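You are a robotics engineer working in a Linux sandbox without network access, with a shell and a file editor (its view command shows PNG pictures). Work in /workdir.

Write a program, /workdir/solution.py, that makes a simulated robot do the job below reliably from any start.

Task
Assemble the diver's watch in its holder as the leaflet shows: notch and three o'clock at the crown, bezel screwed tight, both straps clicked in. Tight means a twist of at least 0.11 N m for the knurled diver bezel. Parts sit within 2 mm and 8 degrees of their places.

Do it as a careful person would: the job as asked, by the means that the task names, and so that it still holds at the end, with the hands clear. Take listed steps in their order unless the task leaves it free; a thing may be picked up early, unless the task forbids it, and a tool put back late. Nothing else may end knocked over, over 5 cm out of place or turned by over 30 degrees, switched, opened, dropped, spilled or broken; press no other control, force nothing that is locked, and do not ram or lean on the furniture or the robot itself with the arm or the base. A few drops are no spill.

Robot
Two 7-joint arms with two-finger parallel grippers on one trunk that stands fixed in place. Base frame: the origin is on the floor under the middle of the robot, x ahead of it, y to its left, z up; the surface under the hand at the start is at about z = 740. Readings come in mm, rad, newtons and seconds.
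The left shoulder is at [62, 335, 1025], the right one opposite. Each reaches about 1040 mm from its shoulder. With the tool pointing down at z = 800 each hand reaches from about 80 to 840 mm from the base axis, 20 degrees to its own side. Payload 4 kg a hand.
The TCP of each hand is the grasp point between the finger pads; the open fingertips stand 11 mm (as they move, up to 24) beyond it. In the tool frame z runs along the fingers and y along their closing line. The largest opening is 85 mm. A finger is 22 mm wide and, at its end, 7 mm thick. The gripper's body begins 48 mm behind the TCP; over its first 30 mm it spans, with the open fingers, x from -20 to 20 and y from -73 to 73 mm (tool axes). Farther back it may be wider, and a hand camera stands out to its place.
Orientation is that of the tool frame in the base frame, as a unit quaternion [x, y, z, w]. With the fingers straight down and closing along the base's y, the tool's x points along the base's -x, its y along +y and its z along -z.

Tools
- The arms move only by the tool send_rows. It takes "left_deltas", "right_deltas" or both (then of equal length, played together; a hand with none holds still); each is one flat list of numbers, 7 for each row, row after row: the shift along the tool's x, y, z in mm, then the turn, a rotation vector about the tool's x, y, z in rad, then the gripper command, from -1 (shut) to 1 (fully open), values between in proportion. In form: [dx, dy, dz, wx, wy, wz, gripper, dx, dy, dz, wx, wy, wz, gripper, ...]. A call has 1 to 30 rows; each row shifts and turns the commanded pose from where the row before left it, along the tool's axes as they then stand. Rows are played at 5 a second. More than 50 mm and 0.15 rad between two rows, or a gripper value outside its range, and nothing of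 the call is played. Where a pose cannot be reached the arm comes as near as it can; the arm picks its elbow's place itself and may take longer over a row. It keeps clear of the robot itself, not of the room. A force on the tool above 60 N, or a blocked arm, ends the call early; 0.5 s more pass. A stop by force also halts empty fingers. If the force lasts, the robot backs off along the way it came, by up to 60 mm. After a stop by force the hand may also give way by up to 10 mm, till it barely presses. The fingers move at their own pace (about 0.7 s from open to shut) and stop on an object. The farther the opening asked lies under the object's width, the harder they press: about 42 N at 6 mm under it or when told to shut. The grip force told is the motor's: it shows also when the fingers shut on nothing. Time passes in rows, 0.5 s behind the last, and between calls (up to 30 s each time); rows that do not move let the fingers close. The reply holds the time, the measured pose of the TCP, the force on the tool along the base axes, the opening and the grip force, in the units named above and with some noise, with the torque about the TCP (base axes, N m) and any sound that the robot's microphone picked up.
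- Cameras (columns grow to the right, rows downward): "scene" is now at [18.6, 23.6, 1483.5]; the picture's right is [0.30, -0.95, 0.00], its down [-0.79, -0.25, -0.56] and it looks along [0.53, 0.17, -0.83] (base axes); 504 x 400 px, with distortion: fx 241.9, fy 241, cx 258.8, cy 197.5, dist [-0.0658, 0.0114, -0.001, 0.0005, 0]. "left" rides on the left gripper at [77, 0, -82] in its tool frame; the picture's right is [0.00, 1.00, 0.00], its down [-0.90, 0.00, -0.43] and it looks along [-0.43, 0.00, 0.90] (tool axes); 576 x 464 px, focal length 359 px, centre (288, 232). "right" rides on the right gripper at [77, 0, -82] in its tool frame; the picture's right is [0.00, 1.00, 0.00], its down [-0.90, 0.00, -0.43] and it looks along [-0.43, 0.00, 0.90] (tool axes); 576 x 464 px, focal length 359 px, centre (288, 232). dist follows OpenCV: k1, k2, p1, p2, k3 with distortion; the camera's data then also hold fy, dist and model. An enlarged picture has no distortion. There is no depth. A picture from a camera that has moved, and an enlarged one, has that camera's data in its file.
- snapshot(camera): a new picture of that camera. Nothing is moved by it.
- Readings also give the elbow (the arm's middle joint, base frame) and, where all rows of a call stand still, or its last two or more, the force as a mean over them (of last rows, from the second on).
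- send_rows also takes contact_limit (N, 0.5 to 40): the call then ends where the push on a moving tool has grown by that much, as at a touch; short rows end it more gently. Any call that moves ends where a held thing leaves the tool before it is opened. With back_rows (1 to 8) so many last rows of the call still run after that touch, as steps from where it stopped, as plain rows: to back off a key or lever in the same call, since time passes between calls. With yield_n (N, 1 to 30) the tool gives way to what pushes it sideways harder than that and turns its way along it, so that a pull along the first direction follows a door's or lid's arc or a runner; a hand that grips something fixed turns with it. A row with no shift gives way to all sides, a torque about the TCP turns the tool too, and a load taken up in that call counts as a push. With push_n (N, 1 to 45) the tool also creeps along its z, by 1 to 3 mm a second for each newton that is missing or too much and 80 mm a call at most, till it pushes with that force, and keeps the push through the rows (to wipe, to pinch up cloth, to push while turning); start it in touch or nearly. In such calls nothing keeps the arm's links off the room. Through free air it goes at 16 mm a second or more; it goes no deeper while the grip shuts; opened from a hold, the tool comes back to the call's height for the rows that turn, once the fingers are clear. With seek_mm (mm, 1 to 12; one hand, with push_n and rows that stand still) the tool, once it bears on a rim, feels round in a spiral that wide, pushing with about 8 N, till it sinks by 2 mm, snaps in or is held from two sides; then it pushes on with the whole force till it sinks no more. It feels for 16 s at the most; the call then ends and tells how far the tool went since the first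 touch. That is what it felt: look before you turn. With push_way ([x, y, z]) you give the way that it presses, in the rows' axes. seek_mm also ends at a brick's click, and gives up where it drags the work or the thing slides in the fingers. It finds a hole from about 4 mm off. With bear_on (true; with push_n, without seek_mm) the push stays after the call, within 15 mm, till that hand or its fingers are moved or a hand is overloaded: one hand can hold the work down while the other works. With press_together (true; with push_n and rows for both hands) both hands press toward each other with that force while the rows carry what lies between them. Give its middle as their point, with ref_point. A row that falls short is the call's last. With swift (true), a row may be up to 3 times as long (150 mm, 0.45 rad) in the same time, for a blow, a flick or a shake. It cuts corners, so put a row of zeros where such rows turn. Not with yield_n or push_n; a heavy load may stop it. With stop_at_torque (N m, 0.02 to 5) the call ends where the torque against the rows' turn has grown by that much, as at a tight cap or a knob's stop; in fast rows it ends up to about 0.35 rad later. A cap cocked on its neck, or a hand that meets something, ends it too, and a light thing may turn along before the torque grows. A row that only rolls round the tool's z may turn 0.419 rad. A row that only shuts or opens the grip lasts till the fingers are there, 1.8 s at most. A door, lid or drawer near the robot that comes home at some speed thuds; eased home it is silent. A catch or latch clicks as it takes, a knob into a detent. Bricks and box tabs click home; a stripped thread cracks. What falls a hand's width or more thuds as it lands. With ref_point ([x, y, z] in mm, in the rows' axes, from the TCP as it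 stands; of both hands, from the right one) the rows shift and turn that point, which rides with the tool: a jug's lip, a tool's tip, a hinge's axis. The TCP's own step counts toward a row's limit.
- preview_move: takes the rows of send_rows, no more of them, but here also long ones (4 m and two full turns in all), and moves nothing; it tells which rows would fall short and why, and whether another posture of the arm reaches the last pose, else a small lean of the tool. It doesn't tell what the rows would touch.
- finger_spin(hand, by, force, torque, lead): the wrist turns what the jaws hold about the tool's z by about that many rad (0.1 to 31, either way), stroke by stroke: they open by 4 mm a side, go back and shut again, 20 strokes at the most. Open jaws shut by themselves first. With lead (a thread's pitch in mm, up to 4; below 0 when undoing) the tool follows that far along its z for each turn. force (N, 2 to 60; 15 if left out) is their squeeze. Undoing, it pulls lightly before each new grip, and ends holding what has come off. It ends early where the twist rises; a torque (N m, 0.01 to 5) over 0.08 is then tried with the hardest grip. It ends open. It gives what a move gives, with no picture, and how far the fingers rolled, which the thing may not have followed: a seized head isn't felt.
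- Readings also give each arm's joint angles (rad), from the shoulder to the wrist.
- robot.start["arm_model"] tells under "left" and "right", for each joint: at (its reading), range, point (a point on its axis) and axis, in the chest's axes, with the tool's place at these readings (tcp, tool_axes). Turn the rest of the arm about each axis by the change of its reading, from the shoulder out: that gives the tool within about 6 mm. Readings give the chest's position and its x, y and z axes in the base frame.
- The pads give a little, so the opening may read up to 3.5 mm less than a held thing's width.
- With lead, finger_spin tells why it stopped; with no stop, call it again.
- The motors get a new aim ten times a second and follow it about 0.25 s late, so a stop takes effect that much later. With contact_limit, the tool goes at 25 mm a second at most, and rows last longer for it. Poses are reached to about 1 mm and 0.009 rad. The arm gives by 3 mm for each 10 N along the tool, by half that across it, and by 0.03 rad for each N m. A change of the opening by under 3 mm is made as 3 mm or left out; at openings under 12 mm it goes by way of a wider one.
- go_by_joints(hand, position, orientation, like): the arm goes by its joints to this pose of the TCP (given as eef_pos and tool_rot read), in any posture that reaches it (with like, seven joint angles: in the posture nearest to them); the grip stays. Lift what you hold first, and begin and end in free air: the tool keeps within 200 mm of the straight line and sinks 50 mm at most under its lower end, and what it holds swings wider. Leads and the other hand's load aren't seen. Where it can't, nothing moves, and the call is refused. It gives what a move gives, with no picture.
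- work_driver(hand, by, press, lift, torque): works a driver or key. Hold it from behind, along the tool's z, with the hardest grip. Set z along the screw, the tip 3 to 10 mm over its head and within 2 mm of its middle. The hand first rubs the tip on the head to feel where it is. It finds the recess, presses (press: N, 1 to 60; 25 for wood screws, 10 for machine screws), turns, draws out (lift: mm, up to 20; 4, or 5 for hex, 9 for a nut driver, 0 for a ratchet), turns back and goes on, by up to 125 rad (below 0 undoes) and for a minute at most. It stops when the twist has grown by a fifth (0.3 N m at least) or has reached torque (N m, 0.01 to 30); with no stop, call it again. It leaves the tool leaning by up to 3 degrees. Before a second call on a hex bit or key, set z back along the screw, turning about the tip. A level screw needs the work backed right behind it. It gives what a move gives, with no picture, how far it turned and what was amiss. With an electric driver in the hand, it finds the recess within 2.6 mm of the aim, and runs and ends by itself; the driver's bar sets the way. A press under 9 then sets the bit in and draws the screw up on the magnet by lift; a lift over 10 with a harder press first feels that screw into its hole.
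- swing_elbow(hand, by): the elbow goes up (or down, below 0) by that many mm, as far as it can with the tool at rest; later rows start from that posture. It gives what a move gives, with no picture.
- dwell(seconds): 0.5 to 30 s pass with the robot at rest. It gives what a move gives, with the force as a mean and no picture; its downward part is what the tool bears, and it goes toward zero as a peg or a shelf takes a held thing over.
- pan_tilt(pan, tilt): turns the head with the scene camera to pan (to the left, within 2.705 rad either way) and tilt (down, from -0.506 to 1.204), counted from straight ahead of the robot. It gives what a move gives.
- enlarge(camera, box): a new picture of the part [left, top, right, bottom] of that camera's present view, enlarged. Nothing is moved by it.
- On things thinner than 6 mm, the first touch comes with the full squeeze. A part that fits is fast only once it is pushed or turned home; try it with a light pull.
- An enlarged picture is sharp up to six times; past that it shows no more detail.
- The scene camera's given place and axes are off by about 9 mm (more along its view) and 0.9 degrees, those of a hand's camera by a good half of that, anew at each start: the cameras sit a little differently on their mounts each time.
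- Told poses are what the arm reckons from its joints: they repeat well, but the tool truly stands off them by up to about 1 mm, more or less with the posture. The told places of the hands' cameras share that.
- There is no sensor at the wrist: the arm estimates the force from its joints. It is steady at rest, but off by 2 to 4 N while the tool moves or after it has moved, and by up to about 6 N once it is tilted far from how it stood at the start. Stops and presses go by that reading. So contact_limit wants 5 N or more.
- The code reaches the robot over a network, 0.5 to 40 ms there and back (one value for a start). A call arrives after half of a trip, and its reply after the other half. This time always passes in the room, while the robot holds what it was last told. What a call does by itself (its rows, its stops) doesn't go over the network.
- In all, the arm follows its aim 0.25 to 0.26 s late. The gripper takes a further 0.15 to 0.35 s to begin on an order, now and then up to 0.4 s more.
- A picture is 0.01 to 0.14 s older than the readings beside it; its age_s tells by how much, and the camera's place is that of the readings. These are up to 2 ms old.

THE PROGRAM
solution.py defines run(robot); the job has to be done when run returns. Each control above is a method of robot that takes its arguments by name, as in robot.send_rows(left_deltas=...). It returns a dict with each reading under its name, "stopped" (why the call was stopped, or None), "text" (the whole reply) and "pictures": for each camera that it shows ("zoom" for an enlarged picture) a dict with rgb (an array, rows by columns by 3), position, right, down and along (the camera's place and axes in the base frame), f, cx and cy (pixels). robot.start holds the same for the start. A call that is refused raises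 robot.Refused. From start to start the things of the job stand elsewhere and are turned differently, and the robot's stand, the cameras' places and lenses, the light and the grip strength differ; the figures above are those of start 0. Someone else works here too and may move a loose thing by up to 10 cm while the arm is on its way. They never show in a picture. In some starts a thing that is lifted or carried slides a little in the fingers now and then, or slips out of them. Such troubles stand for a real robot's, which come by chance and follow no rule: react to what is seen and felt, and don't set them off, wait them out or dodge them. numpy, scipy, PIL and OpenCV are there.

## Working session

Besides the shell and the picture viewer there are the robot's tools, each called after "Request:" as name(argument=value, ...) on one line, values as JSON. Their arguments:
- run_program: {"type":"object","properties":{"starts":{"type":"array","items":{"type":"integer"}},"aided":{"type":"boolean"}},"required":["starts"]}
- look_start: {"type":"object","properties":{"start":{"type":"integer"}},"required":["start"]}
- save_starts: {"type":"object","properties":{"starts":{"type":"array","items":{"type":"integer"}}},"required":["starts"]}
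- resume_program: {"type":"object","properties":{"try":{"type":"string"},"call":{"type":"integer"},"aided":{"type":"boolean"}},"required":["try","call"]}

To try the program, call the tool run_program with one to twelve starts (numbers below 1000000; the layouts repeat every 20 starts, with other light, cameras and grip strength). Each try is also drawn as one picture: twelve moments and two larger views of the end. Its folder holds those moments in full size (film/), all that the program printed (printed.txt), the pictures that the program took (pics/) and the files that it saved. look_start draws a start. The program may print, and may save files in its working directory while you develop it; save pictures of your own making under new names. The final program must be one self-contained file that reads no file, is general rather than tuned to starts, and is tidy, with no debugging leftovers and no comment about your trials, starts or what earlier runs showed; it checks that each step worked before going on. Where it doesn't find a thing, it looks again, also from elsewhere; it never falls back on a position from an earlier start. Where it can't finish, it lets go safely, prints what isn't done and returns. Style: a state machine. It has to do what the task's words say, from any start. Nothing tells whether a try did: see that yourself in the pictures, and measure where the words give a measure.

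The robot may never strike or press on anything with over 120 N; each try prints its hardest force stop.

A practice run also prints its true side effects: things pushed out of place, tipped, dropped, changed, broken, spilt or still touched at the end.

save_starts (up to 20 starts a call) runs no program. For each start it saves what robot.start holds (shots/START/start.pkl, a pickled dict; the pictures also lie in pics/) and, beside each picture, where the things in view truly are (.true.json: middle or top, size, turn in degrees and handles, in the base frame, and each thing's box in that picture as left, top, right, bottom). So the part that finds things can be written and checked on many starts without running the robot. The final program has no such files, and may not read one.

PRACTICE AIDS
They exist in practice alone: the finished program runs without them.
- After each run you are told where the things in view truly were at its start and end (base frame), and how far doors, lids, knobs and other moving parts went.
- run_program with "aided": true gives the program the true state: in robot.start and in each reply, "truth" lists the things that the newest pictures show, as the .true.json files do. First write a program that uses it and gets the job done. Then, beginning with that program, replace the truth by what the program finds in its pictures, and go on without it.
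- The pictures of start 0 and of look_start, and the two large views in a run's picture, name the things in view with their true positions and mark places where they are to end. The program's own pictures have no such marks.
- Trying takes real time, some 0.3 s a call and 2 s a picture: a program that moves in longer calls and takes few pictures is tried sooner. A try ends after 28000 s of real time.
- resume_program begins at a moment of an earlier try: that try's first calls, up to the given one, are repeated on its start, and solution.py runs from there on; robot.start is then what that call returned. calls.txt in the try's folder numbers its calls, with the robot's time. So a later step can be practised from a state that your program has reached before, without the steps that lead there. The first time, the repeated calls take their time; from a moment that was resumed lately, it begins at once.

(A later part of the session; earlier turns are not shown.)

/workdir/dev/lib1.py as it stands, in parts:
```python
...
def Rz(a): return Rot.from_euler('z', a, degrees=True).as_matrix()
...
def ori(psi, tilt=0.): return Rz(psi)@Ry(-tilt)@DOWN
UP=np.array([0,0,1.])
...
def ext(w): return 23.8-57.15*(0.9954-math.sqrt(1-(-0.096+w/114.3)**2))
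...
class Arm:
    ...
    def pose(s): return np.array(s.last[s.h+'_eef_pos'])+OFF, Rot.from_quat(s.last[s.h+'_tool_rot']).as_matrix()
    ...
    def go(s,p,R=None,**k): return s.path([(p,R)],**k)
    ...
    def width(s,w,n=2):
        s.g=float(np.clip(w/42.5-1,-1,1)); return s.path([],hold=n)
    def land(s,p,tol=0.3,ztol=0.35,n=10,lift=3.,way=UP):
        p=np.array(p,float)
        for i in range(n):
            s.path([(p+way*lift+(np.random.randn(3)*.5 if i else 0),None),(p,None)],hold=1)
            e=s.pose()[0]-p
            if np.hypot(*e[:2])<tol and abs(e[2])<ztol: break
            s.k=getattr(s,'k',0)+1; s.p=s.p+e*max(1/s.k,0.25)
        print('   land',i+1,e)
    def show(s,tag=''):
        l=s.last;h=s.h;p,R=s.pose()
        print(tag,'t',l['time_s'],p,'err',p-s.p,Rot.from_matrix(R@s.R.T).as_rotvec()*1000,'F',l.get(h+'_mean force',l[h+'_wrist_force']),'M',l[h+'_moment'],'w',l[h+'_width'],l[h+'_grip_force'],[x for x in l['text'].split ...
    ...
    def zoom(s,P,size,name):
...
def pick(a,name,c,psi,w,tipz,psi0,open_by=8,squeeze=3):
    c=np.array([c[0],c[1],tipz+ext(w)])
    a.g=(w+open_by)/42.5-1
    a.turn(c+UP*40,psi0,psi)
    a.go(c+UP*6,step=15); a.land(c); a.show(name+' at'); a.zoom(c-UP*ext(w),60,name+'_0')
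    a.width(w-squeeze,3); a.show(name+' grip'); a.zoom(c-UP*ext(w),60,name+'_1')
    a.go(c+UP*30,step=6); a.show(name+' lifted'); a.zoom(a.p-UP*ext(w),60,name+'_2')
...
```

Request:
resume_program(try="016_start0", call=206, aided=true)

```text
start 0: the program ran to its end; ended at 374 s after 112 calls; force stops 0; side effects: none; picture: runs/017_start0/film.png
truly, at the start (base frame, mm): steel diver case middle [610.0, 238.0, 765.0], turned -101.0 degrees; notched casing ring middle [586.0, 318.0, 761.0], turned -101.0 degrees; blue dial movement middle [518.0, 255.0, 763.0], turned -101.0 degrees; stemmed diver crown middle [607.0, 64.0, 763.0], turned -99.0 degrees; orange dial ring middle [478.0, 338.0, 760.0], turned -101.0 degrees; knurled diver bezel middle [595.0, -12.0, 763.0], turned -99.0 degrees; short diver strap middle [470.0, 81.0, 762.0], turned -99.0 degrees; long diver strap middle [456.0, 10.0, 761.0], turned -99.0 degrees; case parts board middle [530.0, 290.0, 750.0], turned -101.0 degrees; strap parts board middle [507.0, 38.0, 752.0], turned -99.0 degrees; clock battery middle [407.0, -227.0, 761.0], turned -90.0 degrees; blue dial pan middle [570.0, -330.0, 760.0], turned -90.0 degrees; rubber shaft washer middle [407.0, -305.0, 760.0], turned -90.0 degrees; dial rest middle [570.0, -330.0, 746.0], turned -90.0 degrees; leaflet middle [833.0, 199.0, 873.0], turned -95.0 degrees; washer board middle [407.0, -315.0, 750.0], turned -90.0 degrees
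truly, at the end (base frame, mm): steel diver case middle [520.0, 155.0, 770.0], turned -93.0 degrees; blue dial movement middle [521.0, 155.0, 769.0], turned -95.0 degrees; stemmed diver crown middle [519.0, 133.0, 768.0], turned -93.0 degrees; orange dial ring middle [520.0, 155.0, 773.0], turned -96.0 degrees; thick diver crystal middle [520.0, 155.0, 775.0], turned -95.0 degrees; knurled diver bezel middle [520.0, 155.0, 775.0], turned -118.0 degrees; short diver strap middle [470.0, 81.0, 762.0], turned -99.0 degrees; long diver strap middle [456.0, 10.0, 761.0], turned -99.0 degrees; strap parts board middle [507.0, 38.0, 752.0], turned -99.0 degrees; case parts board middle [530.0, 290.0, 750.0], turned -101.0 degrees; brass shaft washer middle [407.0, -360.0, 760.0], turned -90.0 degrees; rubber shaft washer middle [407.0, -305.0, 760.0], turned -90.0 degrees; knurled shaft nut middle [407.0, -415.0, 762.0], turned -90.0 degrees; leaflet middle [833.0, 199.0, 873.0], turned -95.0 degrees; washer board middle [407.0, -315.0, 750.0], turned -90.0 degrees; clock battery middle [407.0, -227.0, 761.0], turned -90.0 degrees
.9  155.25 794.1 ] err [ 0.57  0.42 -0.03] [4.38 0.9  6.75] F [-0.16, 2.22, 0.71] M [0.02, 0.06, 0.06] w 46.3 20.4 []
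more 3 t 358.9 [522.   155.35 794.1 ] err [ 0.67  0.52 -0.03] [0.   0.   7.31] F [0.18, 2.83, 0.89] M [-0.06, 0.14, 0.13] w 46.3 20.1 []
more 4 t 360.2 [522.   155.35 794.1 ] err [ 0.67  0.52 -0.03] [ 1.61  1.19 10.68] F [1.65, 0.95, 0.27] M [-0.06, 0.23, 0.15] w 46.3 19.8 []
more 5 t 361.6 [522.1  155.35 794.1 ] err [ 0.77  0.52 -0.03] [ 4.42  0.73 12.45] F [0.75, 2.28, 0.92] M [-0.03, 0.2, 0.15] w 46.3 20.1 []
more 6 t 362.9 [522.1  155.45 794.  ] err [ 0.77  0.62 -0.13] [-2.79  0.48  5.83] F [0.18, 1.96, 0.55] M [0.01, 0.12, 0.15] w 46.3 19.1 []
more 7 t 364.2 [522.   155.35 794.1 ] err [ 0.67  0.52 -0.03] [ 2.78 -0.52  9.24] F [2.33, 1.78, 0.1] M [0.05, 0.06, 0.2] w 46.3 19.9 []
more 8 t 365.5 [522.   155.35 794.1 ] err [ 0.67  0.52 -0.03] [ 1.11 -1.67 12.14] F [0.46, 0.34, 0.03] M [-0.04, -0.09, 0.2] w 46.3 19.6 []
more 9 t 366.8 [522.   155.35 794.1 ] err [ 0.67  0.52 -0.03] [0.   0.   9.48] F [0.0, 0.04, 0.02] M [-0.1, -0.1, 0.17] w 46.3 19.2 []
more 10 t 368.1 [522.   155.45 794.  ] err [ 0.67  0.62 -0.13] [ 0.    0.   12.34] F [0.21, -0.07, 0.17] M [-0.08, -0.01, 0.16] w 46.3 19.5 []
more 11 t 369.4 [522.1  155.35 794.  ] err [ 0.77  0.52 -0.13] [0.   0.   9.68] F [0.65, 0.27, 0.25] M [-0.11, 0.06, 0.16] w 46.3 20.0 []
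more 12 t 370.7 [521.9  155.35 794.1 ] err [ 0.57  0.52 -0.03] [ 1.02 -1.72 12.53] F [3.44, 0.63, -0.16] M [-0.1, 0.04, 0.17] w 46.3 19.8 []
more 13 t 372.0 [521.9  155.35 794.1 ] err [ 0.57  0.52 -0.03] [ 1.   -1.73 10.92] F [1.7, 1.92, -0.23] M [-0.03, 0.17, 0.17] w 46.3 19.8 []
       steel diver case [520.0, 155.0, 770.0] -93.0 0 [764.0, 776.0]
       blue dial movement [521.0, 155.0, 770.0] -95.0 0 [766.0, 773.0]
       stemmed diver crown [519.0, 133.0, 768.0] -94.0 9 [763.0, 774.0]
       orange dial ring [520.0, 155.0, 773.0] -96.0 0 [771.0, 774.0]
       thick diver crystal [520.0, 155.0, 775.0] -95.0 0 [774.0, 777.0]
       knurled diver bezel [520.0, 155.0, 775.0] -118.0 0 [771.0, 778.0]
       steel diver case [520.0, 155.0, 770.0] -93.0 0 [764.0, 775.0]
       blue dial movement [521.0, 155.0, 769.0] -95.0 0 [766.0, 773.0]
       stemmed diver crown [519.0, 133.0, 768.0] -93.0 9 [763.0, 774.0]
       orange dial ring [520.0, 155.0, 773.0] -96.0 0 [772.0, 774.0]
       thick diver crystal [520.0, 155.0, 775.0] -95.0 0 [774.0, 777.0]
       knurled diver bezel [520.0, 155.0, 775.0] -118.0 0 [771.0, 778.0]
```

```bash
cd /workdir; R=$(ls -d runs/* | tail -1); cat $R/printed.txt | grep -v -e strap -e 'orange' -e 'notched' -e 'dial mov' -e crystal -e land| cut -c1-230
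```

```text
grip 0 t 224.5 [521.   154.45 794.3 ] err [-0.25 -0.28  0.15] [3.3  3.02 0.99] F [0.79, 0.03, 1.23] M [-0.17, 0.19, -0.06] w 46.8 20.1 []
turned t 230.4 [520.7  154.95 794.5 ] err [-0.63  0.12  0.57] [ 1.43 -3.73  5.33] F [1.14, -1.46, 0.46] M [0.17, 0.19, -0.01] w 46.8 20.0 []
       steel diver case [519.0, 155.0, 770.0] -93.0 0 [764.0, 776.0]
       stemmed diver crown [518.0, 133.0, 768.0] -92.0 10 [762.0, 774.0]
       knurled diver bezel [519.0, 155.0, 776.0] 174.0 0 [772.0, 780.0]
grip 1 t 242.8 [521.4  154.55 794.2 ] err [ 0.07 -0.28  0.07] [0.72 1.87 0.99] F [0.07, -0.25, -0.06] M [-0.01, 0.0, -0.03] w 46.8 20.2 []
turned t 247.5 [521.1  154.55 794.  ] err [-0.23 -0.28  0.07] [ 0.72 -1.87  1.6 ] F [0.72, 0.08, 0.09] M [0.08, 0.11, -0.06] w 46.8 20.5 []
       steel diver case [520.0, 155.0, 770.0] -93.0 0 [764.0, 776.0]
       stemmed diver crown [519.0, 133.0, 768.0] -92.0 10 [762.0, 774.0]
       knurled diver bezel [520.0, 155.0, 776.0] 78.0 0 [772.0, 779.0]
grip 2 t 262.3 [521.2  154.65 794.3 ] err [-0.13 -0.18  0.17] [ 0.72  1.87 -1.6 ] F [0.43, -0.99, 1.08] M [0.07, 0.01, -0.08] w 46.8 20.2 []
turned t 268.2 [521.2  154.95 794.1 ] err [-0.13  0.12  0.17] [ 1.43 -3.73 -5.44] F [0.18, 0.33, 0.73] M [-0.02, 0.02, -0.2] w 46.8 20.3 []
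       steel diver case [520.0, 155.0, 770.0] -93.0 0 [764.0, 776.0]
       stemmed diver crown [519.0, 133.0, 768.0] -92.0 10 [762.0, 774.0]
       knurled diver bezel [520.0, 155.0, 775.0] -17.0 0 [772.0, 779.0]
grip 3 t 277.5 [521.1  154.95 794.4 ] err [-0.23  0.12  0.27] [-1.15  2.58  0.99] F [-0.09, 0.42, 2.7] M [-0.18, 0.02, -0.04] w 46.8 19.0 []
turned t 283.0 [521.1  155.05 794.3 ] err [-0.23  0.22  0.37] [ 5.17 -2.3  -0.99] F [-0.49, -0.54, 0.47] M [0.07, -0.1, -0.15] w 46.8 18.6 []
       steel diver case [520.0, 155.0, 770.0] -93.0 0 [764.0, 776.0]
       stemmed diver crown [519.0, 133.0, 768.0] -92.0 10 [762.0, 774.0]
       knurled diver bezel [520.0, 155.0, 775.0] -113.0 0 [772.0, 779.0]
grip 4 t 295.6 [521.5  154.75 794.2 ] err [ 0.17 -0.08  0.07] [-1.15  2.58 -5.33] F [-0.17, -0.12, 0.73] M [-0.05, -0.09, -0.01] w 46.3 20.2 []
turned t 299.9 [521.1  154.65 794.  ] err [-0.23 -0.18  0.07] [ 2.58 -1.15 -2.86] F [0.22, 0.49, -0.2] M [-0.05, 0.1, -0.17] w 46.3 19.7 []
       steel diver case [520.0, 155.0, 770.0] -93.0 0 [764.0, 776.0]
       stemmed diver crown [519.0, 133.0, 768.0] -92.0 10 [762.0, 774.0]
       knurled diver bezel [520.0, 155.0, 775.0] 151.0 0 [771.0, 779.0]
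grip 5 t 311.4 [521.1  154.75 794.6 ] err [-0.23 -0.08  0.47] [ 0.43 -4.45  0.99] F [-0.26, 0.12, 0.06] M [-0.27, 0.04, -0.12] w 46.8 20.6 []
turned t 318.1 [521.2  155.05 794.3 ] err [-0.13  0.22  0.37] [ 1.87  0.72 -2.86] F [0.49, -0.86, 0.14] M [0.04, 0.09, -0.03] w 46.8 20.0 []
       steel diver case [519.0, 155.0, 770.0] -93.0 0 [764.0, 775.0]
       stemmed diver crown [518.0, 133.0, 768.0] -93.0 9 [762.0, 774.0]
       knurled diver bezel [519.0, 155.0, 775.0] 55.0 0 [771.0, 779.0]
grip 6 t 330.7 [521.7  154.65 794.2 ] err [ 0.37 -0.18  0.07] [ 1.87 -0.72 -5.33] F [-0.25, -0.47, 1.13] M [-0.01, -0.06, -0.03] w 46.8 21.8 []
turned t 335.0 [521.2  154.65 794.  ] err [-0.13 -0.18  0.07] [-0.43 -4.45 -2.86] F [-1.15, -1.02, 0.31] M [-0.05, -0.11, -0.1] w 46.8 22.2 []
       steel diver case [521.0, 155.0, 770.0] -93.0 0 [764.0, 776.0]
       stemmed diver crown [520.0, 133.0, 768.0] -93.0 9 [763.0, 774.0]
       knurled diver bezel [521.0, 155.0, 775.0] -41.0 0 [771.0, 778.0]
grip 7 t 352.0 [521.5  155.35 794.1 ] err [ 0.08  0.34 -0.02] [ 0.    0.   -5.33] F [-0.06, -0.07, -0.07] M [-0.1, -0.05, -0.02] w 46.3 20.3 []
STOP stopped in row 11 (left hand): the torque grew by the amount asked; the commanded pose is now the measured one
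turned t 355.0 [521.3  155.45 794.1 ] err [0. 0. 0.] [0. 0. 0.] F [0.6, 0.1, 0.4] M [-0.07, 0.09, -0.04] w 46.3 19.6 ['stopped in row 11 (left hand): the torque grew by the amount asked; the commanded pose is now the measured one'
       steel diver case [520.0, 155.0, 770.0] -92.0 0 [764.0, 776.0]
       stemmed diver crown [519.0, 133.0, 768.0] -92.0 9 [763.0, 774.0]
       knurled diver bezel [520.0, 155.0, 775.0] -99.0 0 [771.0, 778.0]
psi 79.28829361374531
more 1 t 356.3 [521.8  155.35 794.1 ] err [ 0.47  0.52 -0.03] [ 2.81 -0.3   7.75] F [0.08, 1.63, 0.54] M [0.05, 0.07, 0.0] w 46.3 20.0 []
more 2 t 357.6 [521.9  155.25 794.1 ] err [ 0.57  0.42 -0.03] [4.38 0.9  6.75] F [-0.16, 2.22, 0.71] M [0.02, 0.06, 0.06] w 46.3 20.4 []
more 3 t 358.9 [522.   155.35 794.1 ] err [ 0.67  0.52 -0.03] [0.   0.   7.31] F [0.18, 2.83, 0.89] M [-0.06, 0.14, 0.13] w 46.3 20.1 []
more 4 t 360.2 [522.   155.35 794.1 ] err [ 0.67  0.52 -0.03] [ 1.61  1.19 10.68] F [1.65, 0.95, 0.27] M [-0.06, 0.23, 0.15] w 46.3 19.8 []
more 5 t 361.6 [522.1  155.35 794.1 ] err [ 0.77  0.52 -0.03] [ 4.42  0.73 12.45] F [0.75, 2.28, 0.92] M [-0.03, 0.2, 0.15] w 46.3 20.1 []
more 6 t 362.9 [522.1  155.45 794.  ] err [ 0.77  0.62 -0.13] [-2.79  0.48  5.83] F [0.18, 1.96, 0.55] M [0.01, 0.12, 0.15] w 46.3 19.1 []
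more 7 t 364.2 [522.   155.35 794.1 ] err [ 0.67  0.52 -0.03] [ 2.78 -0.52  9.24] F [2.33, 1.78, 0.1] M [0.05, 0.06, 0.2] w 46.3 19.9 []
more 8 t 365.5 [522.   155.35 794.1 ] err [ 0.67  0.52 -0.03] [ 1.11 -1.67 12.14] F [0.46, 0.34, 0.03] M [-0.04, -0.09, 0.2] w 46.3 19.6 []
more 9 t 366.8 [522.   155.35 794.1 ] err [ 0.67  0.52 -0.03] [0.   0.   9.48] F [0.0, 0.04, 0.02] M [-0.1, -0.1, 0.17] w 46.3 19.2 []
more 10 t 368.1 [522.   155.45 794.  ] err [ 0.67  0.62 -0.13] [ 0.    0.   12.34] F [0.21, -0.07, 0.17] M [-0.08, -0.01, 0.16] w 46.3 19.5 []
more 11 t 369.4 [522.1  155.35 794.  ] err [ 0.77  0.52 -0.13] [0.   0.   9.68] F [0.65, 0.27, 0.25] M [-0.11, 0.06, 0.16] w 46.3 20.0 []
more 12 t 370.7 [521.9  155.35 794.1 ] err [ 0.57  0.52 -0.03] [ 1.02 -1.72 12.53] F [3.44, 0.63, -0.16] M [-0.1, 0.04, 0.17] w 46.3 19.8 []
more 13 t 372.0 [521.9  155.35 794.1 ] err [ 0.57  0.52 -0.03] [ 1.   -1.73 10.92] F [1.7, 1.92, -0.23] M [-0.03, 0.17, 0.17] w 46.3 19.8 []
       steel diver case [520.0, 155.0, 770.0] -93.0 0 [764.0, 776.0]
       stemmed diver crown [519.0, 133.0, 768.0] -94.0 9 [763.0, 774.0]
       knurled diver bezel [520.0, 155.0, 775.0] -118.0 0 [771.0, 778.0]
       steel diver case [520.0, 155.0, 770.0] -93.0 0 [764.0, 775.0]
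       stemmed diver crown [519.0, 133.0, 768.0] -93.0 9 [763.0, 774.0]
       knurled diver bezel [520.0, 155.0, 775.0] -118.0 0 [771.0, 778.0]
```

```bash
cd /workdir; tail -22 runs/017_start0/calls.txt; cd dev; cat > e9.py <<'E'
def run(robot):
    a=Arm(robot); a.g=43/42.5-1
    c=a.p.copy(); p,R=a.pose(); psi=math.degrees(math.atan2(-R[0,1],R[1,1]))
    def yaw(o): return [(t['name'][-6:],t['yaw']) for t in o['truth'] if 'diver' in t['name'] and 'strap' not in t['name'] or 'movem' in t['name']]
    for k in range(1,4):
        a.go(c,ori(psi+k*1.5),hold=3); a.show('back %d'%k)
    a.zoom(H+UP*12,60,'b')
    for j in range(2):
        a.width(54,2); a.go(c+UP*3,ori(-222)); a.land(c); a.width(30,4); a.show('regrip')
        for k in range(1,16):
            a.go(c,ori(-222-k*(2 if j==0 else 6)),hold=3); a.show('more %d'%k)
            if k%5==0: a.zoom(H+UP*12,60,'b')
    a.width(54,2)
    a.go(a.p+UP*30); a.zoom(H+UP*12,70,'bezel_5')
E
cat lib1.py e9.py > ../solution.py
```

```text
297 349.4 s send_rows
298 350.5 s send_rows
299 352.0 s send_rows
300 355.0 s send_rows
301 355.0 s enlarge
302 356.3 s send_rows
303 357.6 s send_rows
304 358.9 s send_rows
305 360.2 s send_rows
306 361.6 s send_rows
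307 362.9 s send_rows
308 364.2 s send_rows
309 365.5 s send_rows
310 366.8 s send_rows
311 368.1 s send_rows
312 369.4 s send_rows
313 370.7 s send_rows
314 372.0 s send_rows
315 372.0 s enlarge
316 373.4 s send_rows
317 374.3 s send_rows
318 374.3 s enlarge
```

Request:
resume_program(try="017_start0", call=315, aided=true)

```text
start 0: the program ran to its end; ended at 436 s after 57 calls; force stops 0; side effects: none; picture: runs/018_start0/film.png
truly, at the start (base frame, mm): steel diver case middle [610.0, 238.0, 765.0], turned -101.0 degrees; notched casing ring middle [586.0, 318.0, 761.0], turned -101.0 degrees; blue dial movement middle [518.0, 255.0, 763.0], turned -101.0 degrees; stemmed diver crown middle [607.0, 64.0, 763.0], turned -99.0 degrees; orange dial ring middle [478.0, 338.0, 760.0], turned -101.0 degrees; knurled diver bezel middle [595.0, -12.0, 763.0], turned -99.0 degrees; short diver strap middle [470.0, 81.0, 762.0], turned -99.0 degrees; long diver strap middle [456.0, 10.0, 761.0], turned -99.0 degrees; case parts board middle [530.0, 290.0, 750.0], turned -101.0 degrees; strap parts board middle [507.0, 38.0, 752.0], turned -99.0 degrees; clock battery middle [407.0, -227.0, 761.0], turned -90.0 degrees; blue dial pan middle [570.0, -330.0, 760.0], turned -90.0 degrees; rubber shaft washer middle [407.0, -305.0, 760.0], turned -90.0 degrees; dial rest middle [570.0, -330.0, 746.0], turned -90.0 degrees; leaflet middle [833.0, 199.0, 873.0], turned -95.0 degrees; washer board middle [407.0, -315.0, 750.0], turned -90.0 degrees
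truly, at the end (base frame, mm): steel diver case middle [521.0, 155.0, 770.0], turned -93.0 degrees; blue dial movement middle [521.0, 155.0, 769.0], turned -95.0 degrees; stemmed diver crown middle [519.0, 133.0, 768.0], turned -94.0 degrees; orange dial ring middle [521.0, 155.0, 773.0], turned -96.0 degrees; thick diver crystal middle [521.0, 155.0, 775.0], turned -96.0 degrees; knurled diver bezel middle [521.0, 155.0, 774.0], turned -154.0 degrees; short diver strap middle [470.0, 81.0, 762.0], turned -99.0 degrees; long diver strap middle [456.0, 10.0, 761.0], turned -99.0 degrees; strap parts board middle [507.0, 38.0, 752.0], turned -99.0 degrees; case parts board middle [530.0, 290.0, 750.0], turned -101.0 degrees; brass shaft washer middle [407.0, -360.0, 760.0], turned -90.0 degrees; rubber shaft washer middle [407.0, -305.0, 760.0], turned -90.0 degrees; knurled shaft nut middle [407.0, -415.0, 762.0], turned -90.0 degrees; leaflet middle [833.0, 199.0, 873.0], turned -95.0 degrees; washer board middle [407.0, -315.0, 750.0], turned -90.0 degrees; clock battery middle [407.0, -227.0, 761.0], turned -90.0 degrees
2  155.65 793.5 ] err [ 0.3  0.4 -0.6] [-2.82 -0.15  8.47] F [0.13, -0.63, -0.33] M [0.04, 0.08, 0.48] w 46.8 41.6 []
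more 8 t 425.1 [522.3  155.55 793.5 ] err [ 0.4  0.3 -0.6] [ 0.    0.   12.72] F [0.14, 0.57, 0.37] M [0.07, 0.16, 0.6] w 46.8 41.9 []
more 9 t 426.4 [522.2  154.35 793.5 ] err [ 0.3 -0.9 -0.6] [-1.49 -1.34  2.83] F [0.49, -0.58, -0.08] M [-0.04, 0.08, 0.24] w 46.8 41.7 []
more 10 t 427.7 [522.5  155.95 793.6 ] err [ 0.6  0.7 -0.5] [-3.11 -2.52  9.68] F [0.53, 0.08, -0.05] M [0.14, 0.0, 0.35] w 46.8 42.1 []
       steel diver case [521.0, 155.0, 770.0] -93.0 0 [764.0, 776.0]
       blue dial movement [521.0, 155.0, 770.0] -96.0 0 [766.0, 773.0]
       stemmed diver crown [519.0, 133.0, 768.0] -94.0 9 [763.0, 774.0]
       orange dial ring [521.0, 155.0, 773.0] -97.0 0 [771.0, 774.0]
       thick diver crystal [521.0, 155.0, 775.0] -96.0 0 [774.0, 777.0]
       knurled diver bezel [521.0, 155.0, 775.0] -154.0 0 [771.0, 778.0]
more 11 t 429.0 [522.   154.25 793.6 ] err [ 0.1 -1.  -0.5] [-6.03 -1.91  4.78] F [1.34, -0.98, -0.23] M [-0.06, 0.02, 0.42] w 46.8 41.9 []
more 12 t 430.3 [522.3  155.45 793.5 ] err [ 0.4  0.2 -0.6] [-5.03 -3.27  7.45] F [1.26, 0.14, -0.2] M [0.16, -0.09, 0.37] w 46.8 41.5 []
more 13 t 431.6 [521.9  154.75 793.4 ] err [ 0.  -0.5 -0.7] [-6.19 -1.27  8.95] F [0.18, -1.61, -0.53] M [0.04, 0.08, 0.51] w 46.8 41.7 []
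more 14 t 432.9 [522.5  155.55 793.4 ] err [ 0.6  0.3 -0.7] [-5.34 -2.72 10.74] F [1.88, -0.8, 0.07] M [0.16, -0.05, 0.53] w 46.8 42.1 []
more 15 t 434.2 [521.9  154.75 793.4 ] err [ 0.  -0.5 -0.7] [-6.3  -0.61  7.22] F [0.15, -0.42, -0.3] M [-0.06, 0.0, 0.33] w 46.8 42.1 []
       steel diver case [521.0, 155.0, 770.0] -93.0 0 [764.0, 776.0]
       blue dial movement [521.0, 155.0, 770.0] -95.0 0 [766.0, 773.0]
       stemmed diver crown [519.0, 133.0, 768.0] -94.0 9 [763.0, 774.0]
       orange dial ring [521.0, 155.0, 773.0] -97.0 0 [771.0, 774.0]
       thick diver crystal [521.0, 155.0, 775.0] -96.0 0 [774.0, 777.0]
       knurled diver bezel [521.0, 155.0, 775.0] -154.0 0 [771.0, 778.0]
       steel diver case [521.0, 155.0, 770.0] -93.0 0 [764.0, 775.0]
       blue dial movement [521.0, 155.0, 769.0] -95.0 0 [766.0, 773.0]
       stemmed diver crown [519.0, 133.0, 768.0] -94.0 9 [763.0, 774.0]
       orange dial ring [521.0, 155.0, 773.0] -96.0 0 [771.0, 774.0]
       thick diver crystal [521.0, 155.0, 775.0] -96.0 0 [774.0, 777.0]
       knurled diver bezel [521.0, 155.0, 774.0] -154.0 0 [771.0, 778.0]
```

```bash
cd /workdir; R=$(ls -d runs/* | tail -1); cat $R/printed.txt | grep -v -e strap -e 'orange' -e 'notched' -e crown -e crystal -e land| sed -E 's/t [0-9.]+ \[[^]]*\] err//' | cut -c1-170
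```

```text
back 1  [-0.2 -0.3  0. ] [-1.72 -1.03 -5.59] F [0.93, 0.43, -0.27] M [-0.09, 0.07, -0.01] w 46.3 19.7 []
back 2  [-0.2 -0.3 -0.1] [-0.65 -2.75 -8.45] F [1.44, -0.36, -0.35] M [-0.13, 0.1, -0.04] w 46.3 19.5 []
back 3  [-0.2 -0.2 -0.1] [ 0.    0.   -6.86] F [1.15, -0.26, 0.4] M [-0.09, 0.06, -0.04] w 46.3 20.6 []
       steel diver case [520.0, 155.0, 770.0] -89.0 0 [764.0, 776.0]
       blue dial movement [520.0, 155.0, 770.0] -91.0 0 [766.0, 773.0]
       knurled diver bezel [520.0, 155.0, 775.0] -114.0 0 [771.0, 778.0]
regrip  [ 0.   0.1 -0.2] [-5.6   2.15 -5.33] F [0.89, 0.66, 0.19] M [-0.21, 0.0, -0.09] w 46.3 41.9 []
more 1  [ 0.   0.2 -0.2] [-5.56  2.25 -5.33] F [0.35, -0.13, -0.06] M [-0.16, -0.04, -0.07] w 46.3 42.2 []
more 2  [-0.1  0.  -0.1] [-2.62 -1.06 -7.19] F [-0.55, 0.1, -0.45] M [-0.16, -0.08, 0.0] w 46.3 41.7 []
more 3  [ 0.   0.  -0.1] [-4.47 -0.2  -0.93] F [-0.02, -0.46, -0.03] M [-0.08, -0.06, 0.18] w 46.3 41.4 []
more 4  [ 0.   0.  -0.1] [-4.47 -0.12  3.52] F [0.13, -0.1, 0.19] M [-0.16, -0.09, 0.18] w 46.3 41.0 []
more 5  [ 0.1  0.  -0.1] [-5.39  2.63  0.85] F [0.03, 0.34, 0.05] M [-0.21, -0.14, 0.22] w 46.3 41.6 []
       steel diver case [521.0, 155.0, 770.0] -93.0 0 [764.0, 776.0]
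       blue dial movement [521.0, 155.0, 770.0] -95.0 0 [766.0, 773.0]
       knurled diver bezel [521.0, 155.0, 775.0] -123.0 0 [771.0, 778.0]
more 6  [ 0.1  0.  -0.1] [-5.35  2.72  4.45] F [0.28, -0.36, -0.44] M [-0.1, -0.09, 0.25] w 46.3 41.6 []
more 7  [ 0.1  0.  -0.1] [-5.3   2.82  3.59] F [-0.05, -0.63, -0.05] M [-0.1, -0.15, 0.28] w 46.3 42.1 []
more 8  [ 0.   0.1 -0.2] [-4.47  0.19  6.25] F [0.66, -0.37, 0.15] M [-0.11, -0.08, 0.31] w 46.3 41.7 []
more 9  [ 0.   0.1 -0.2] [-4.46  0.27  7.17] F [0.57, -0.41, 0.17] M [-0.01, -0.12, 0.32] w 46.3 41.7 []
more 10  [ 0.1  0.1 -0.2] [-5.15  3.09  8.81] F [-0.42, -0.35, 0.4] M [-0.05, -0.26, 0.36] w 46.3 41.8 []
       steel diver case [521.0, 155.0, 770.0] -93.0 0 [764.0, 775.0]
       blue dial movement [521.0, 155.0, 769.0] -95.0 0 [766.0, 773.0]
       knurled diver bezel [521.0, 155.0, 775.0] -132.0 0 [771.0, 778.0]
more 11  [ 0.1  0.2 -0.2] [-4.45  0.42  7.02] F [-0.32, -0.77, 0.23] M [-0.02, -0.18, 0.4] w 46.3 42.4 []
more 12  [ 0.1  0.2 -0.3] [-4.44  0.5   8.64] F [0.15, 0.12, 0.69] M [-0.12, -0.08, 0.43] w 46.3 41.8 []
more 13  [ 0.1  0.2 -0.3] [-4.44  0.58  7.49] F [0.14, 0.01, 0.49] M [-0.11, -0.11, 0.42] w 46.8 41.6 []
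more 14  [ 0.1  0.2 -0.3] [-4.43  0.66 10.77] F [0.06, 0.25, 0.3] M [-0.17, -0.12, 0.48] w 46.8 41.9 []
more 15  [ 0.1  0.2 -0.3] [-4.41  0.73 12.42] F [0.24, -0.38, 0.03] M [-0.1, -0.08, 0.51] w 46.8 41.2 []
       steel diver case [521.0, 155.0, 770.0] -93.0 0 [764.0, 776.0]
       blue dial movement [521.0, 155.0, 769.0] -95.0 0 [766.0, 773.0]
       knurled diver bezel [521.0, 155.0, 775.0] -140.0 0 [771.0, 778.0]
regrip  [ 0.   0.1 -0.1] [-6.32  0.28 -7.92] F [0.09, -0.78, 1.05] M [0.12, 0.12, 0.03] w 46.8 41.6 []
more 1  [-0.2  0.3 -0.3] [-6.29  0.61  1.72] F [0.39, -0.13, 0.28] M [0.17, 0.15, 0.26] w 46.8 42.1 []
more 2  [ 0.   0.1 -0.3] [-4.47  0.03 13.39] F [0.51, -0.38, -0.03] M [0.03, 0.15, 0.6] w 46.3 41.2 []
more 3  [ 0.   0.2 -0.3] [-4.46  0.27 11.63] F [0.7, -0.39, 0.09] M [0.0, 0.13, 0.64] w 46.3 42.1 []
more 4  [-0.1  0.4 -0.4] [-5.03  3.27 18.61] F [-0.16, 0.22, -0.36] M [-0.12, 0.1, 0.76] w 46.8 41.8 []
more 5  [ 0.1  0.2 -0.6] [-1.62  1.18  9.63] F [-0.56, 0.59, 0.4] M [0.12, 0.04, 0.54] w 46.8 41.3 []
       steel diver case [521.0, 155.0, 770.0] -93.0 0 [764.0, 776.0]
       blue dial movement [521.0, 155.0, 769.0] -96.0 0 [766.0, 773.0]
       knurled diver bezel [521.0, 155.0, 774.0] -153.0 0 [771.0, 778.0]
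more 6  [ 0.5 -0.5 -0.5] [-4.07 -1.85  1.57] F [0.42, -1.5, 0.78] M [-0.16, 0.1, 0.2] w 46.8 41.9 []
more 7  [ 0.3  0.4 -0.6] [-2.82 -0.15  8.47] F [0.13, -0.63, -0.33] M [0.04, 0.08, 0.48] w 46.8 41.6 []
more 8  [ 0.4  0.3 -0.6] [ 0.    0.   12.72] F [0.14, 0.57, 0.37] M [0.07, 0.16, 0.6] w 46.8 41.9 []
more 9  [ 0.3 -0.9 -0.6] [-1.49 -1.34  2.83] F [0.49, -0.58, -0.08] M [-0.04, 0.08, 0.24] w 46.8 41.7 []
more 10  [ 0.6  0.7 -0.5] [-3.11 -2.52  9.68] F [0.53, 0.08, -0.05] M [0.14, 0.0, 0.35] w 46.8 42.1 []
       steel diver case [521.0, 155.0, 770.0] -93.0 0 [764.0, 776.0]
       blue dial movement [521.0, 155.0, 770.0] -96.0 0 [766.0, 773.0]
       knurled diver bezel [521.0, 155.0, 775.0] -154.0 0 [771.0, 778.0]
more 11  [ 0.1 -1.  -0.5] [-6.03 -1.91  4.78] F [1.34, -0.98, -0.23] M [-0.06, 0.02, 0.42] w 46.8 41.9 []
more 12  [ 0.4  0.2 -0.6] [-5.03 -3.27  7.45] F [1.26, 0.14, -0.2] M [0.16, -0.09, 0.37] w 46.8 41.5 []
more 13  [ 0.  -0.5 -0.7] [-6.19 -1.27  8.95] F [0.18, -1.61, -0.53] M [0.04, 0.08, 0.51] w 46.8 41.7 []
more 14  [ 0.6  0.3 -0.7] [-5.34 -2.72 10.74] F [1.88, -0.8, 0.07] M [0.16, -0.05, 0.53] w 46.8 42.1 []
more 15  [ 0.  -0.5 -0.7] [-6.3  -0.61  7.22] F [0.15, -0.42, -0.3] M [-0.06, 0.0, 0.33] w 46.8 42.1 []
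       steel diver case [521.0, 155.0, 770.0] -93.0 0 [764.0, 776.0]
       blue dial movement [521.0, 155.0, 770.0] -95.0 0 [766.0, 773.0]
       knurled diver bezel [521.0, 155.0, 775.0] -154.0 0 [771.0, 778.0]
       steel diver case [521.0, 155.0, 770.0] -93.0 0 [764.0, 775.0]
       blue dial movement [521.0, 155.0, 769.0] -95.0 0 [766.0, 773.0]
       knurled diver bezel [521.0, 155.0, 774.0] -154.0 0 [771.0, 778.0]
```

```bash
cd /workdir/dev; tail -2 ../runs/018_start0/calls.txt; cat > e10.py <<'E'
def run(robot):
    a=Arm(robot)
    X=Rz(-99)[:,0]; Y=Rz(-99)[:,1]
    C=np.array([522.0,154.9,764.1]); U=Rz(-93)[:,1]
    for name,e,s in (('short',np.array([471,81,0])-Y*43.5-X*.15,1),('long',np.array([457,10,0])+Y*57.5-X*.25,-1)):
        pick(a,name,e+Y*s*18.5,-189,23.2,758.5,-270 if s>0 else -183,open_by=10,squeeze=8)
        c=C+U*s*(24.6+18.5); c[2]=C[2]+2.1-0.5+ext(23.2)
        a.go(c+UP*25,ori(-183)); a.land(c+UP*7); a.zoom(C+U*s*30+UP*6,50,name+'_3')
        for i in range(6):
            o=a.go(a.p-UP*2.3,hold=2); a.show('down'); 
            if o['left_mean force'][2]>8 or 'click' in o['text']: break
        a.zoom(C+U*s*30+UP*6,50,name+'_4')
        a.go(a.pose()[0]); a.width(33,3); a.go(a.p+UP*20,step=8); a.zoom(C+U*s*30+UP*6,50,name+'_5')
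        a.width(0,4); c=C+U*s*(24.9+11); c[2]=C[2]+8+24
        a.land(c+UP*3)
        for i in range(12):
            o=a.go(a.p-UP*2.3,hold=2); a.show('press'); 
            if o['left_mean force'][2]>45 or 'click' in o['text']: break
        a.zoom(C+U*s*30+UP*6,50,name+'_6')
        a.go(a.pose()[0]+UP*30,step=8); a.zoom(C+U*s*30+UP*6,50,name+'_7')
E
cat lib1.py e10.py > ../solution.py
```

```text
371 436.5 s send_rows
372 436.5 s enlarge
```

Request:
resume_program(try="017_start0", call=318, aided=true)

```text
start 0: the program ran to its end; ended at 473 s after 94 calls; force stops 0; side effects: none; picture: runs/019_start0/film.png
truly, at the start (base frame, mm): steel diver case middle [610.0, 238.0, 765.0], turned -101.0 degrees; notched casing ring middle [586.0, 318.0, 761.0], turned -101.0 degrees; blue dial movement middle [518.0, 255.0, 763.0], turned -101.0 degrees; stemmed diver crown middle [607.0, 64.0, 763.0], turned -99.0 degrees; orange dial ring middle [478.0, 338.0, 760.0], turned -101.0 degrees; knurled diver bezel middle [595.0, -12.0, 763.0], turned -99.0 degrees; short diver strap middle [470.0, 81.0, 762.0], turned -99.0 degrees; long diver strap middle [456.0, 10.0, 761.0], turned -99.0 degrees; case parts board middle [530.0, 290.0, 750.0], turned -101.0 degrees; strap parts board middle [507.0, 38.0, 752.0], turned -99.0 degrees; clock battery middle [407.0, -227.0, 761.0], turned -90.0 degrees; blue dial pan middle [570.0, -330.0, 760.0], turned -90.0 degrees; rubber shaft washer middle [407.0, -305.0, 760.0], turned -90.0 degrees; dial rest middle [570.0, -330.0, 746.0], turned -90.0 degrees; leaflet middle [833.0, 199.0, 873.0], turned -95.0 degrees; washer board middle [407.0, -315.0, 750.0], turned -90.0 degrees
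truly, at the end (base frame, mm): steel diver case middle [521.0, 155.0, 770.0], turned -92.0 degrees; blue dial movement middle [521.0, 155.0, 769.0], turned -94.0 degrees; stemmed diver crown middle [521.0, 133.0, 768.0], turned -92.0 degrees; orange dial ring middle [521.0, 155.0, 773.0], turned -95.0 degrees; thick diver crystal middle [521.0, 155.0, 775.0], turned -94.0 degrees; knurled diver bezel middle [521.0, 155.0, 775.0], turned -116.0 degrees; short diver strap middle [590.0, 151.0, 769.0], turned -94.0 degrees; long diver strap middle [440.0, 158.0, 768.0], turned -93.0 degrees; strap parts board middle [507.0, 38.0, 752.0], turned -99.0 degrees; case parts board middle [530.0, 290.0, 750.0], turned -101.0 degrees; brass shaft washer middle [407.0, -360.0, 760.0], turned -90.0 degrees; rubber shaft washer middle [407.0, -305.0, 760.0], turned -90.0 degrees; knurled shaft nut middle [407.0, -415.0, 762.0], turned -90.0 degrees; washer board middle [407.0, -315.0, 750.0], turned -90.0 degrees; clock battery middle [407.0, -227.0, 761.0], turned -90.0 degrees; blue dial pan middle [570.0, -330.0, 760.0], turned -90.0 degrees
] [ 1.89 -4.05  4.37] F [0.08, 0.02, 3.12] M [-0.04, -0.02, 0.0] w 0.0 32.2 []
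press t 461.3 [486.6  156.65 795.  ] err [ 0.45 -0.13  2.8 ] [ 1.84 -6.05  4.37] F [-1.04, 0.45, 7.63] M [-0.03, -0.03, 0.0] w 0.0 32.0 []
press t 462.4 [486.8  156.55 794.8 ] err [ 0.65 -0.23  4.9 ] [ 1.79 -8.05  4.37] F [-2.2, 1.07, 11.7] M [-0.03, -0.05, 0.0] w 0.0 32.0 []
press t 463.5 [486.8  156.45 794.7 ] err [ 0.65 -0.33  7.1 ] [  1.74 -10.05   4.37] F [-2.0, 1.93, 15.26] M [-0.03, -0.08, -0.01] w 0.0 31.1 []
press t 464.6 [486.7  156.55 794.7 ] err [ 0.55 -0.23  9.4 ] [-0.26 -9.99  4.37] F [-3.81, 0.83, 19.23] M [-0.07, -0.07, 0.02] w 0.0 31.9 []
press t 465.7 [486.5  156.65 793.6 ] err [ 0.35 -0.13 10.6 ] [ -0.31 -11.99   4.37] F [-4.98, 2.48, 23.83] M [0.0, -0.1, 0.04] w 0.0 32.1 ['heard: snap']
press t 466.8 [486.4  156.65 793.6 ] err [ 0.25 -0.13 12.9 ] [ -0.31 -11.99   4.37] F [-6.54, 3.19, 28.19] M [0.01, -0.11, 0.04] w 0.0 31.6 []
press t 467.9 [486.4  156.65 793.6 ] err [ 0.25 -0.13 15.2 ] [ -0.37 -13.99   4.37] F [-7.64, 3.7, 32.18] M [0.03, -0.11, 0.04] w 0.0 31.4 []
press t 469.1 [486.4  156.65 793.5 ] err [ 0.25 -0.13 17.4 ] [ -0.42 -15.99   4.37] F [-9.26, 4.47, 38.04] M [0.04, -0.08, 0.04] w 0.0 32.2 []
press t 470.2 [486.4  156.65 793.5 ] err [ 0.25 -0.13 19.7 ] [ -0.42 -15.99   4.37] F [-10.38, 5.02, 42.3] M [0.06, -0.05, 0.03] w 0.0 32.0 []
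press t 471.3 [486.4  156.65 793.5 ] err [ 0.25 -0.13 22.  ] [ -0.42 -15.99   4.37] F [-11.46, 5.51, 46.33] M [0.07, -0.02, 0.04] w 0.0 31.8 []
       steel diver case [521.0, 155.0, 770.0] -92.0 0 [764.0, 775.0]
       blue dial movement [521.0, 155.0, 769.0] -94.0 0 [766.0, 773.0]
       stemmed diver crown [521.0, 133.0, 768.0] -92.0 9 [762.0, 774.0]
       orange dial ring [521.0, 155.0, 773.0] -95.0 0 [771.0, 774.0]
       thick diver crystal [521.0, 155.0, 775.0] -94.0 0 [774.0, 777.0]
       knurled diver bezel [521.0, 155.0, 774.0] -116.0 0 [771.0, 778.0]
       long diver strap [440.0, 158.0, 768.0] -93.0 0 [766.0, 770.0]
       steel diver case [521.0, 155.0, 770.0] -92.0 0 [764.0, 775.0]
       blue dial movement [521.0, 155.0, 769.0] -94.0 0 [766.0, 773.0]
       stemmed diver crown [521.0, 133.0, 768.0] -92.0 9 [763.0, 774.0]
       orange dial ring [521.0, 155.0, 773.0] -95.0 0 [772.0, 774.0]
       thick diver crystal [521.0, 155.0, 775.0] -94.0 0 [774.0, 777.0]
       knurled diver bezel [521.0, 155.0, 775.0] -116.0 0 [771.0, 778.0]
       long diver strap [440.0, 158.0, 768.0] -93.0 0 [766.0, 770.0]
```

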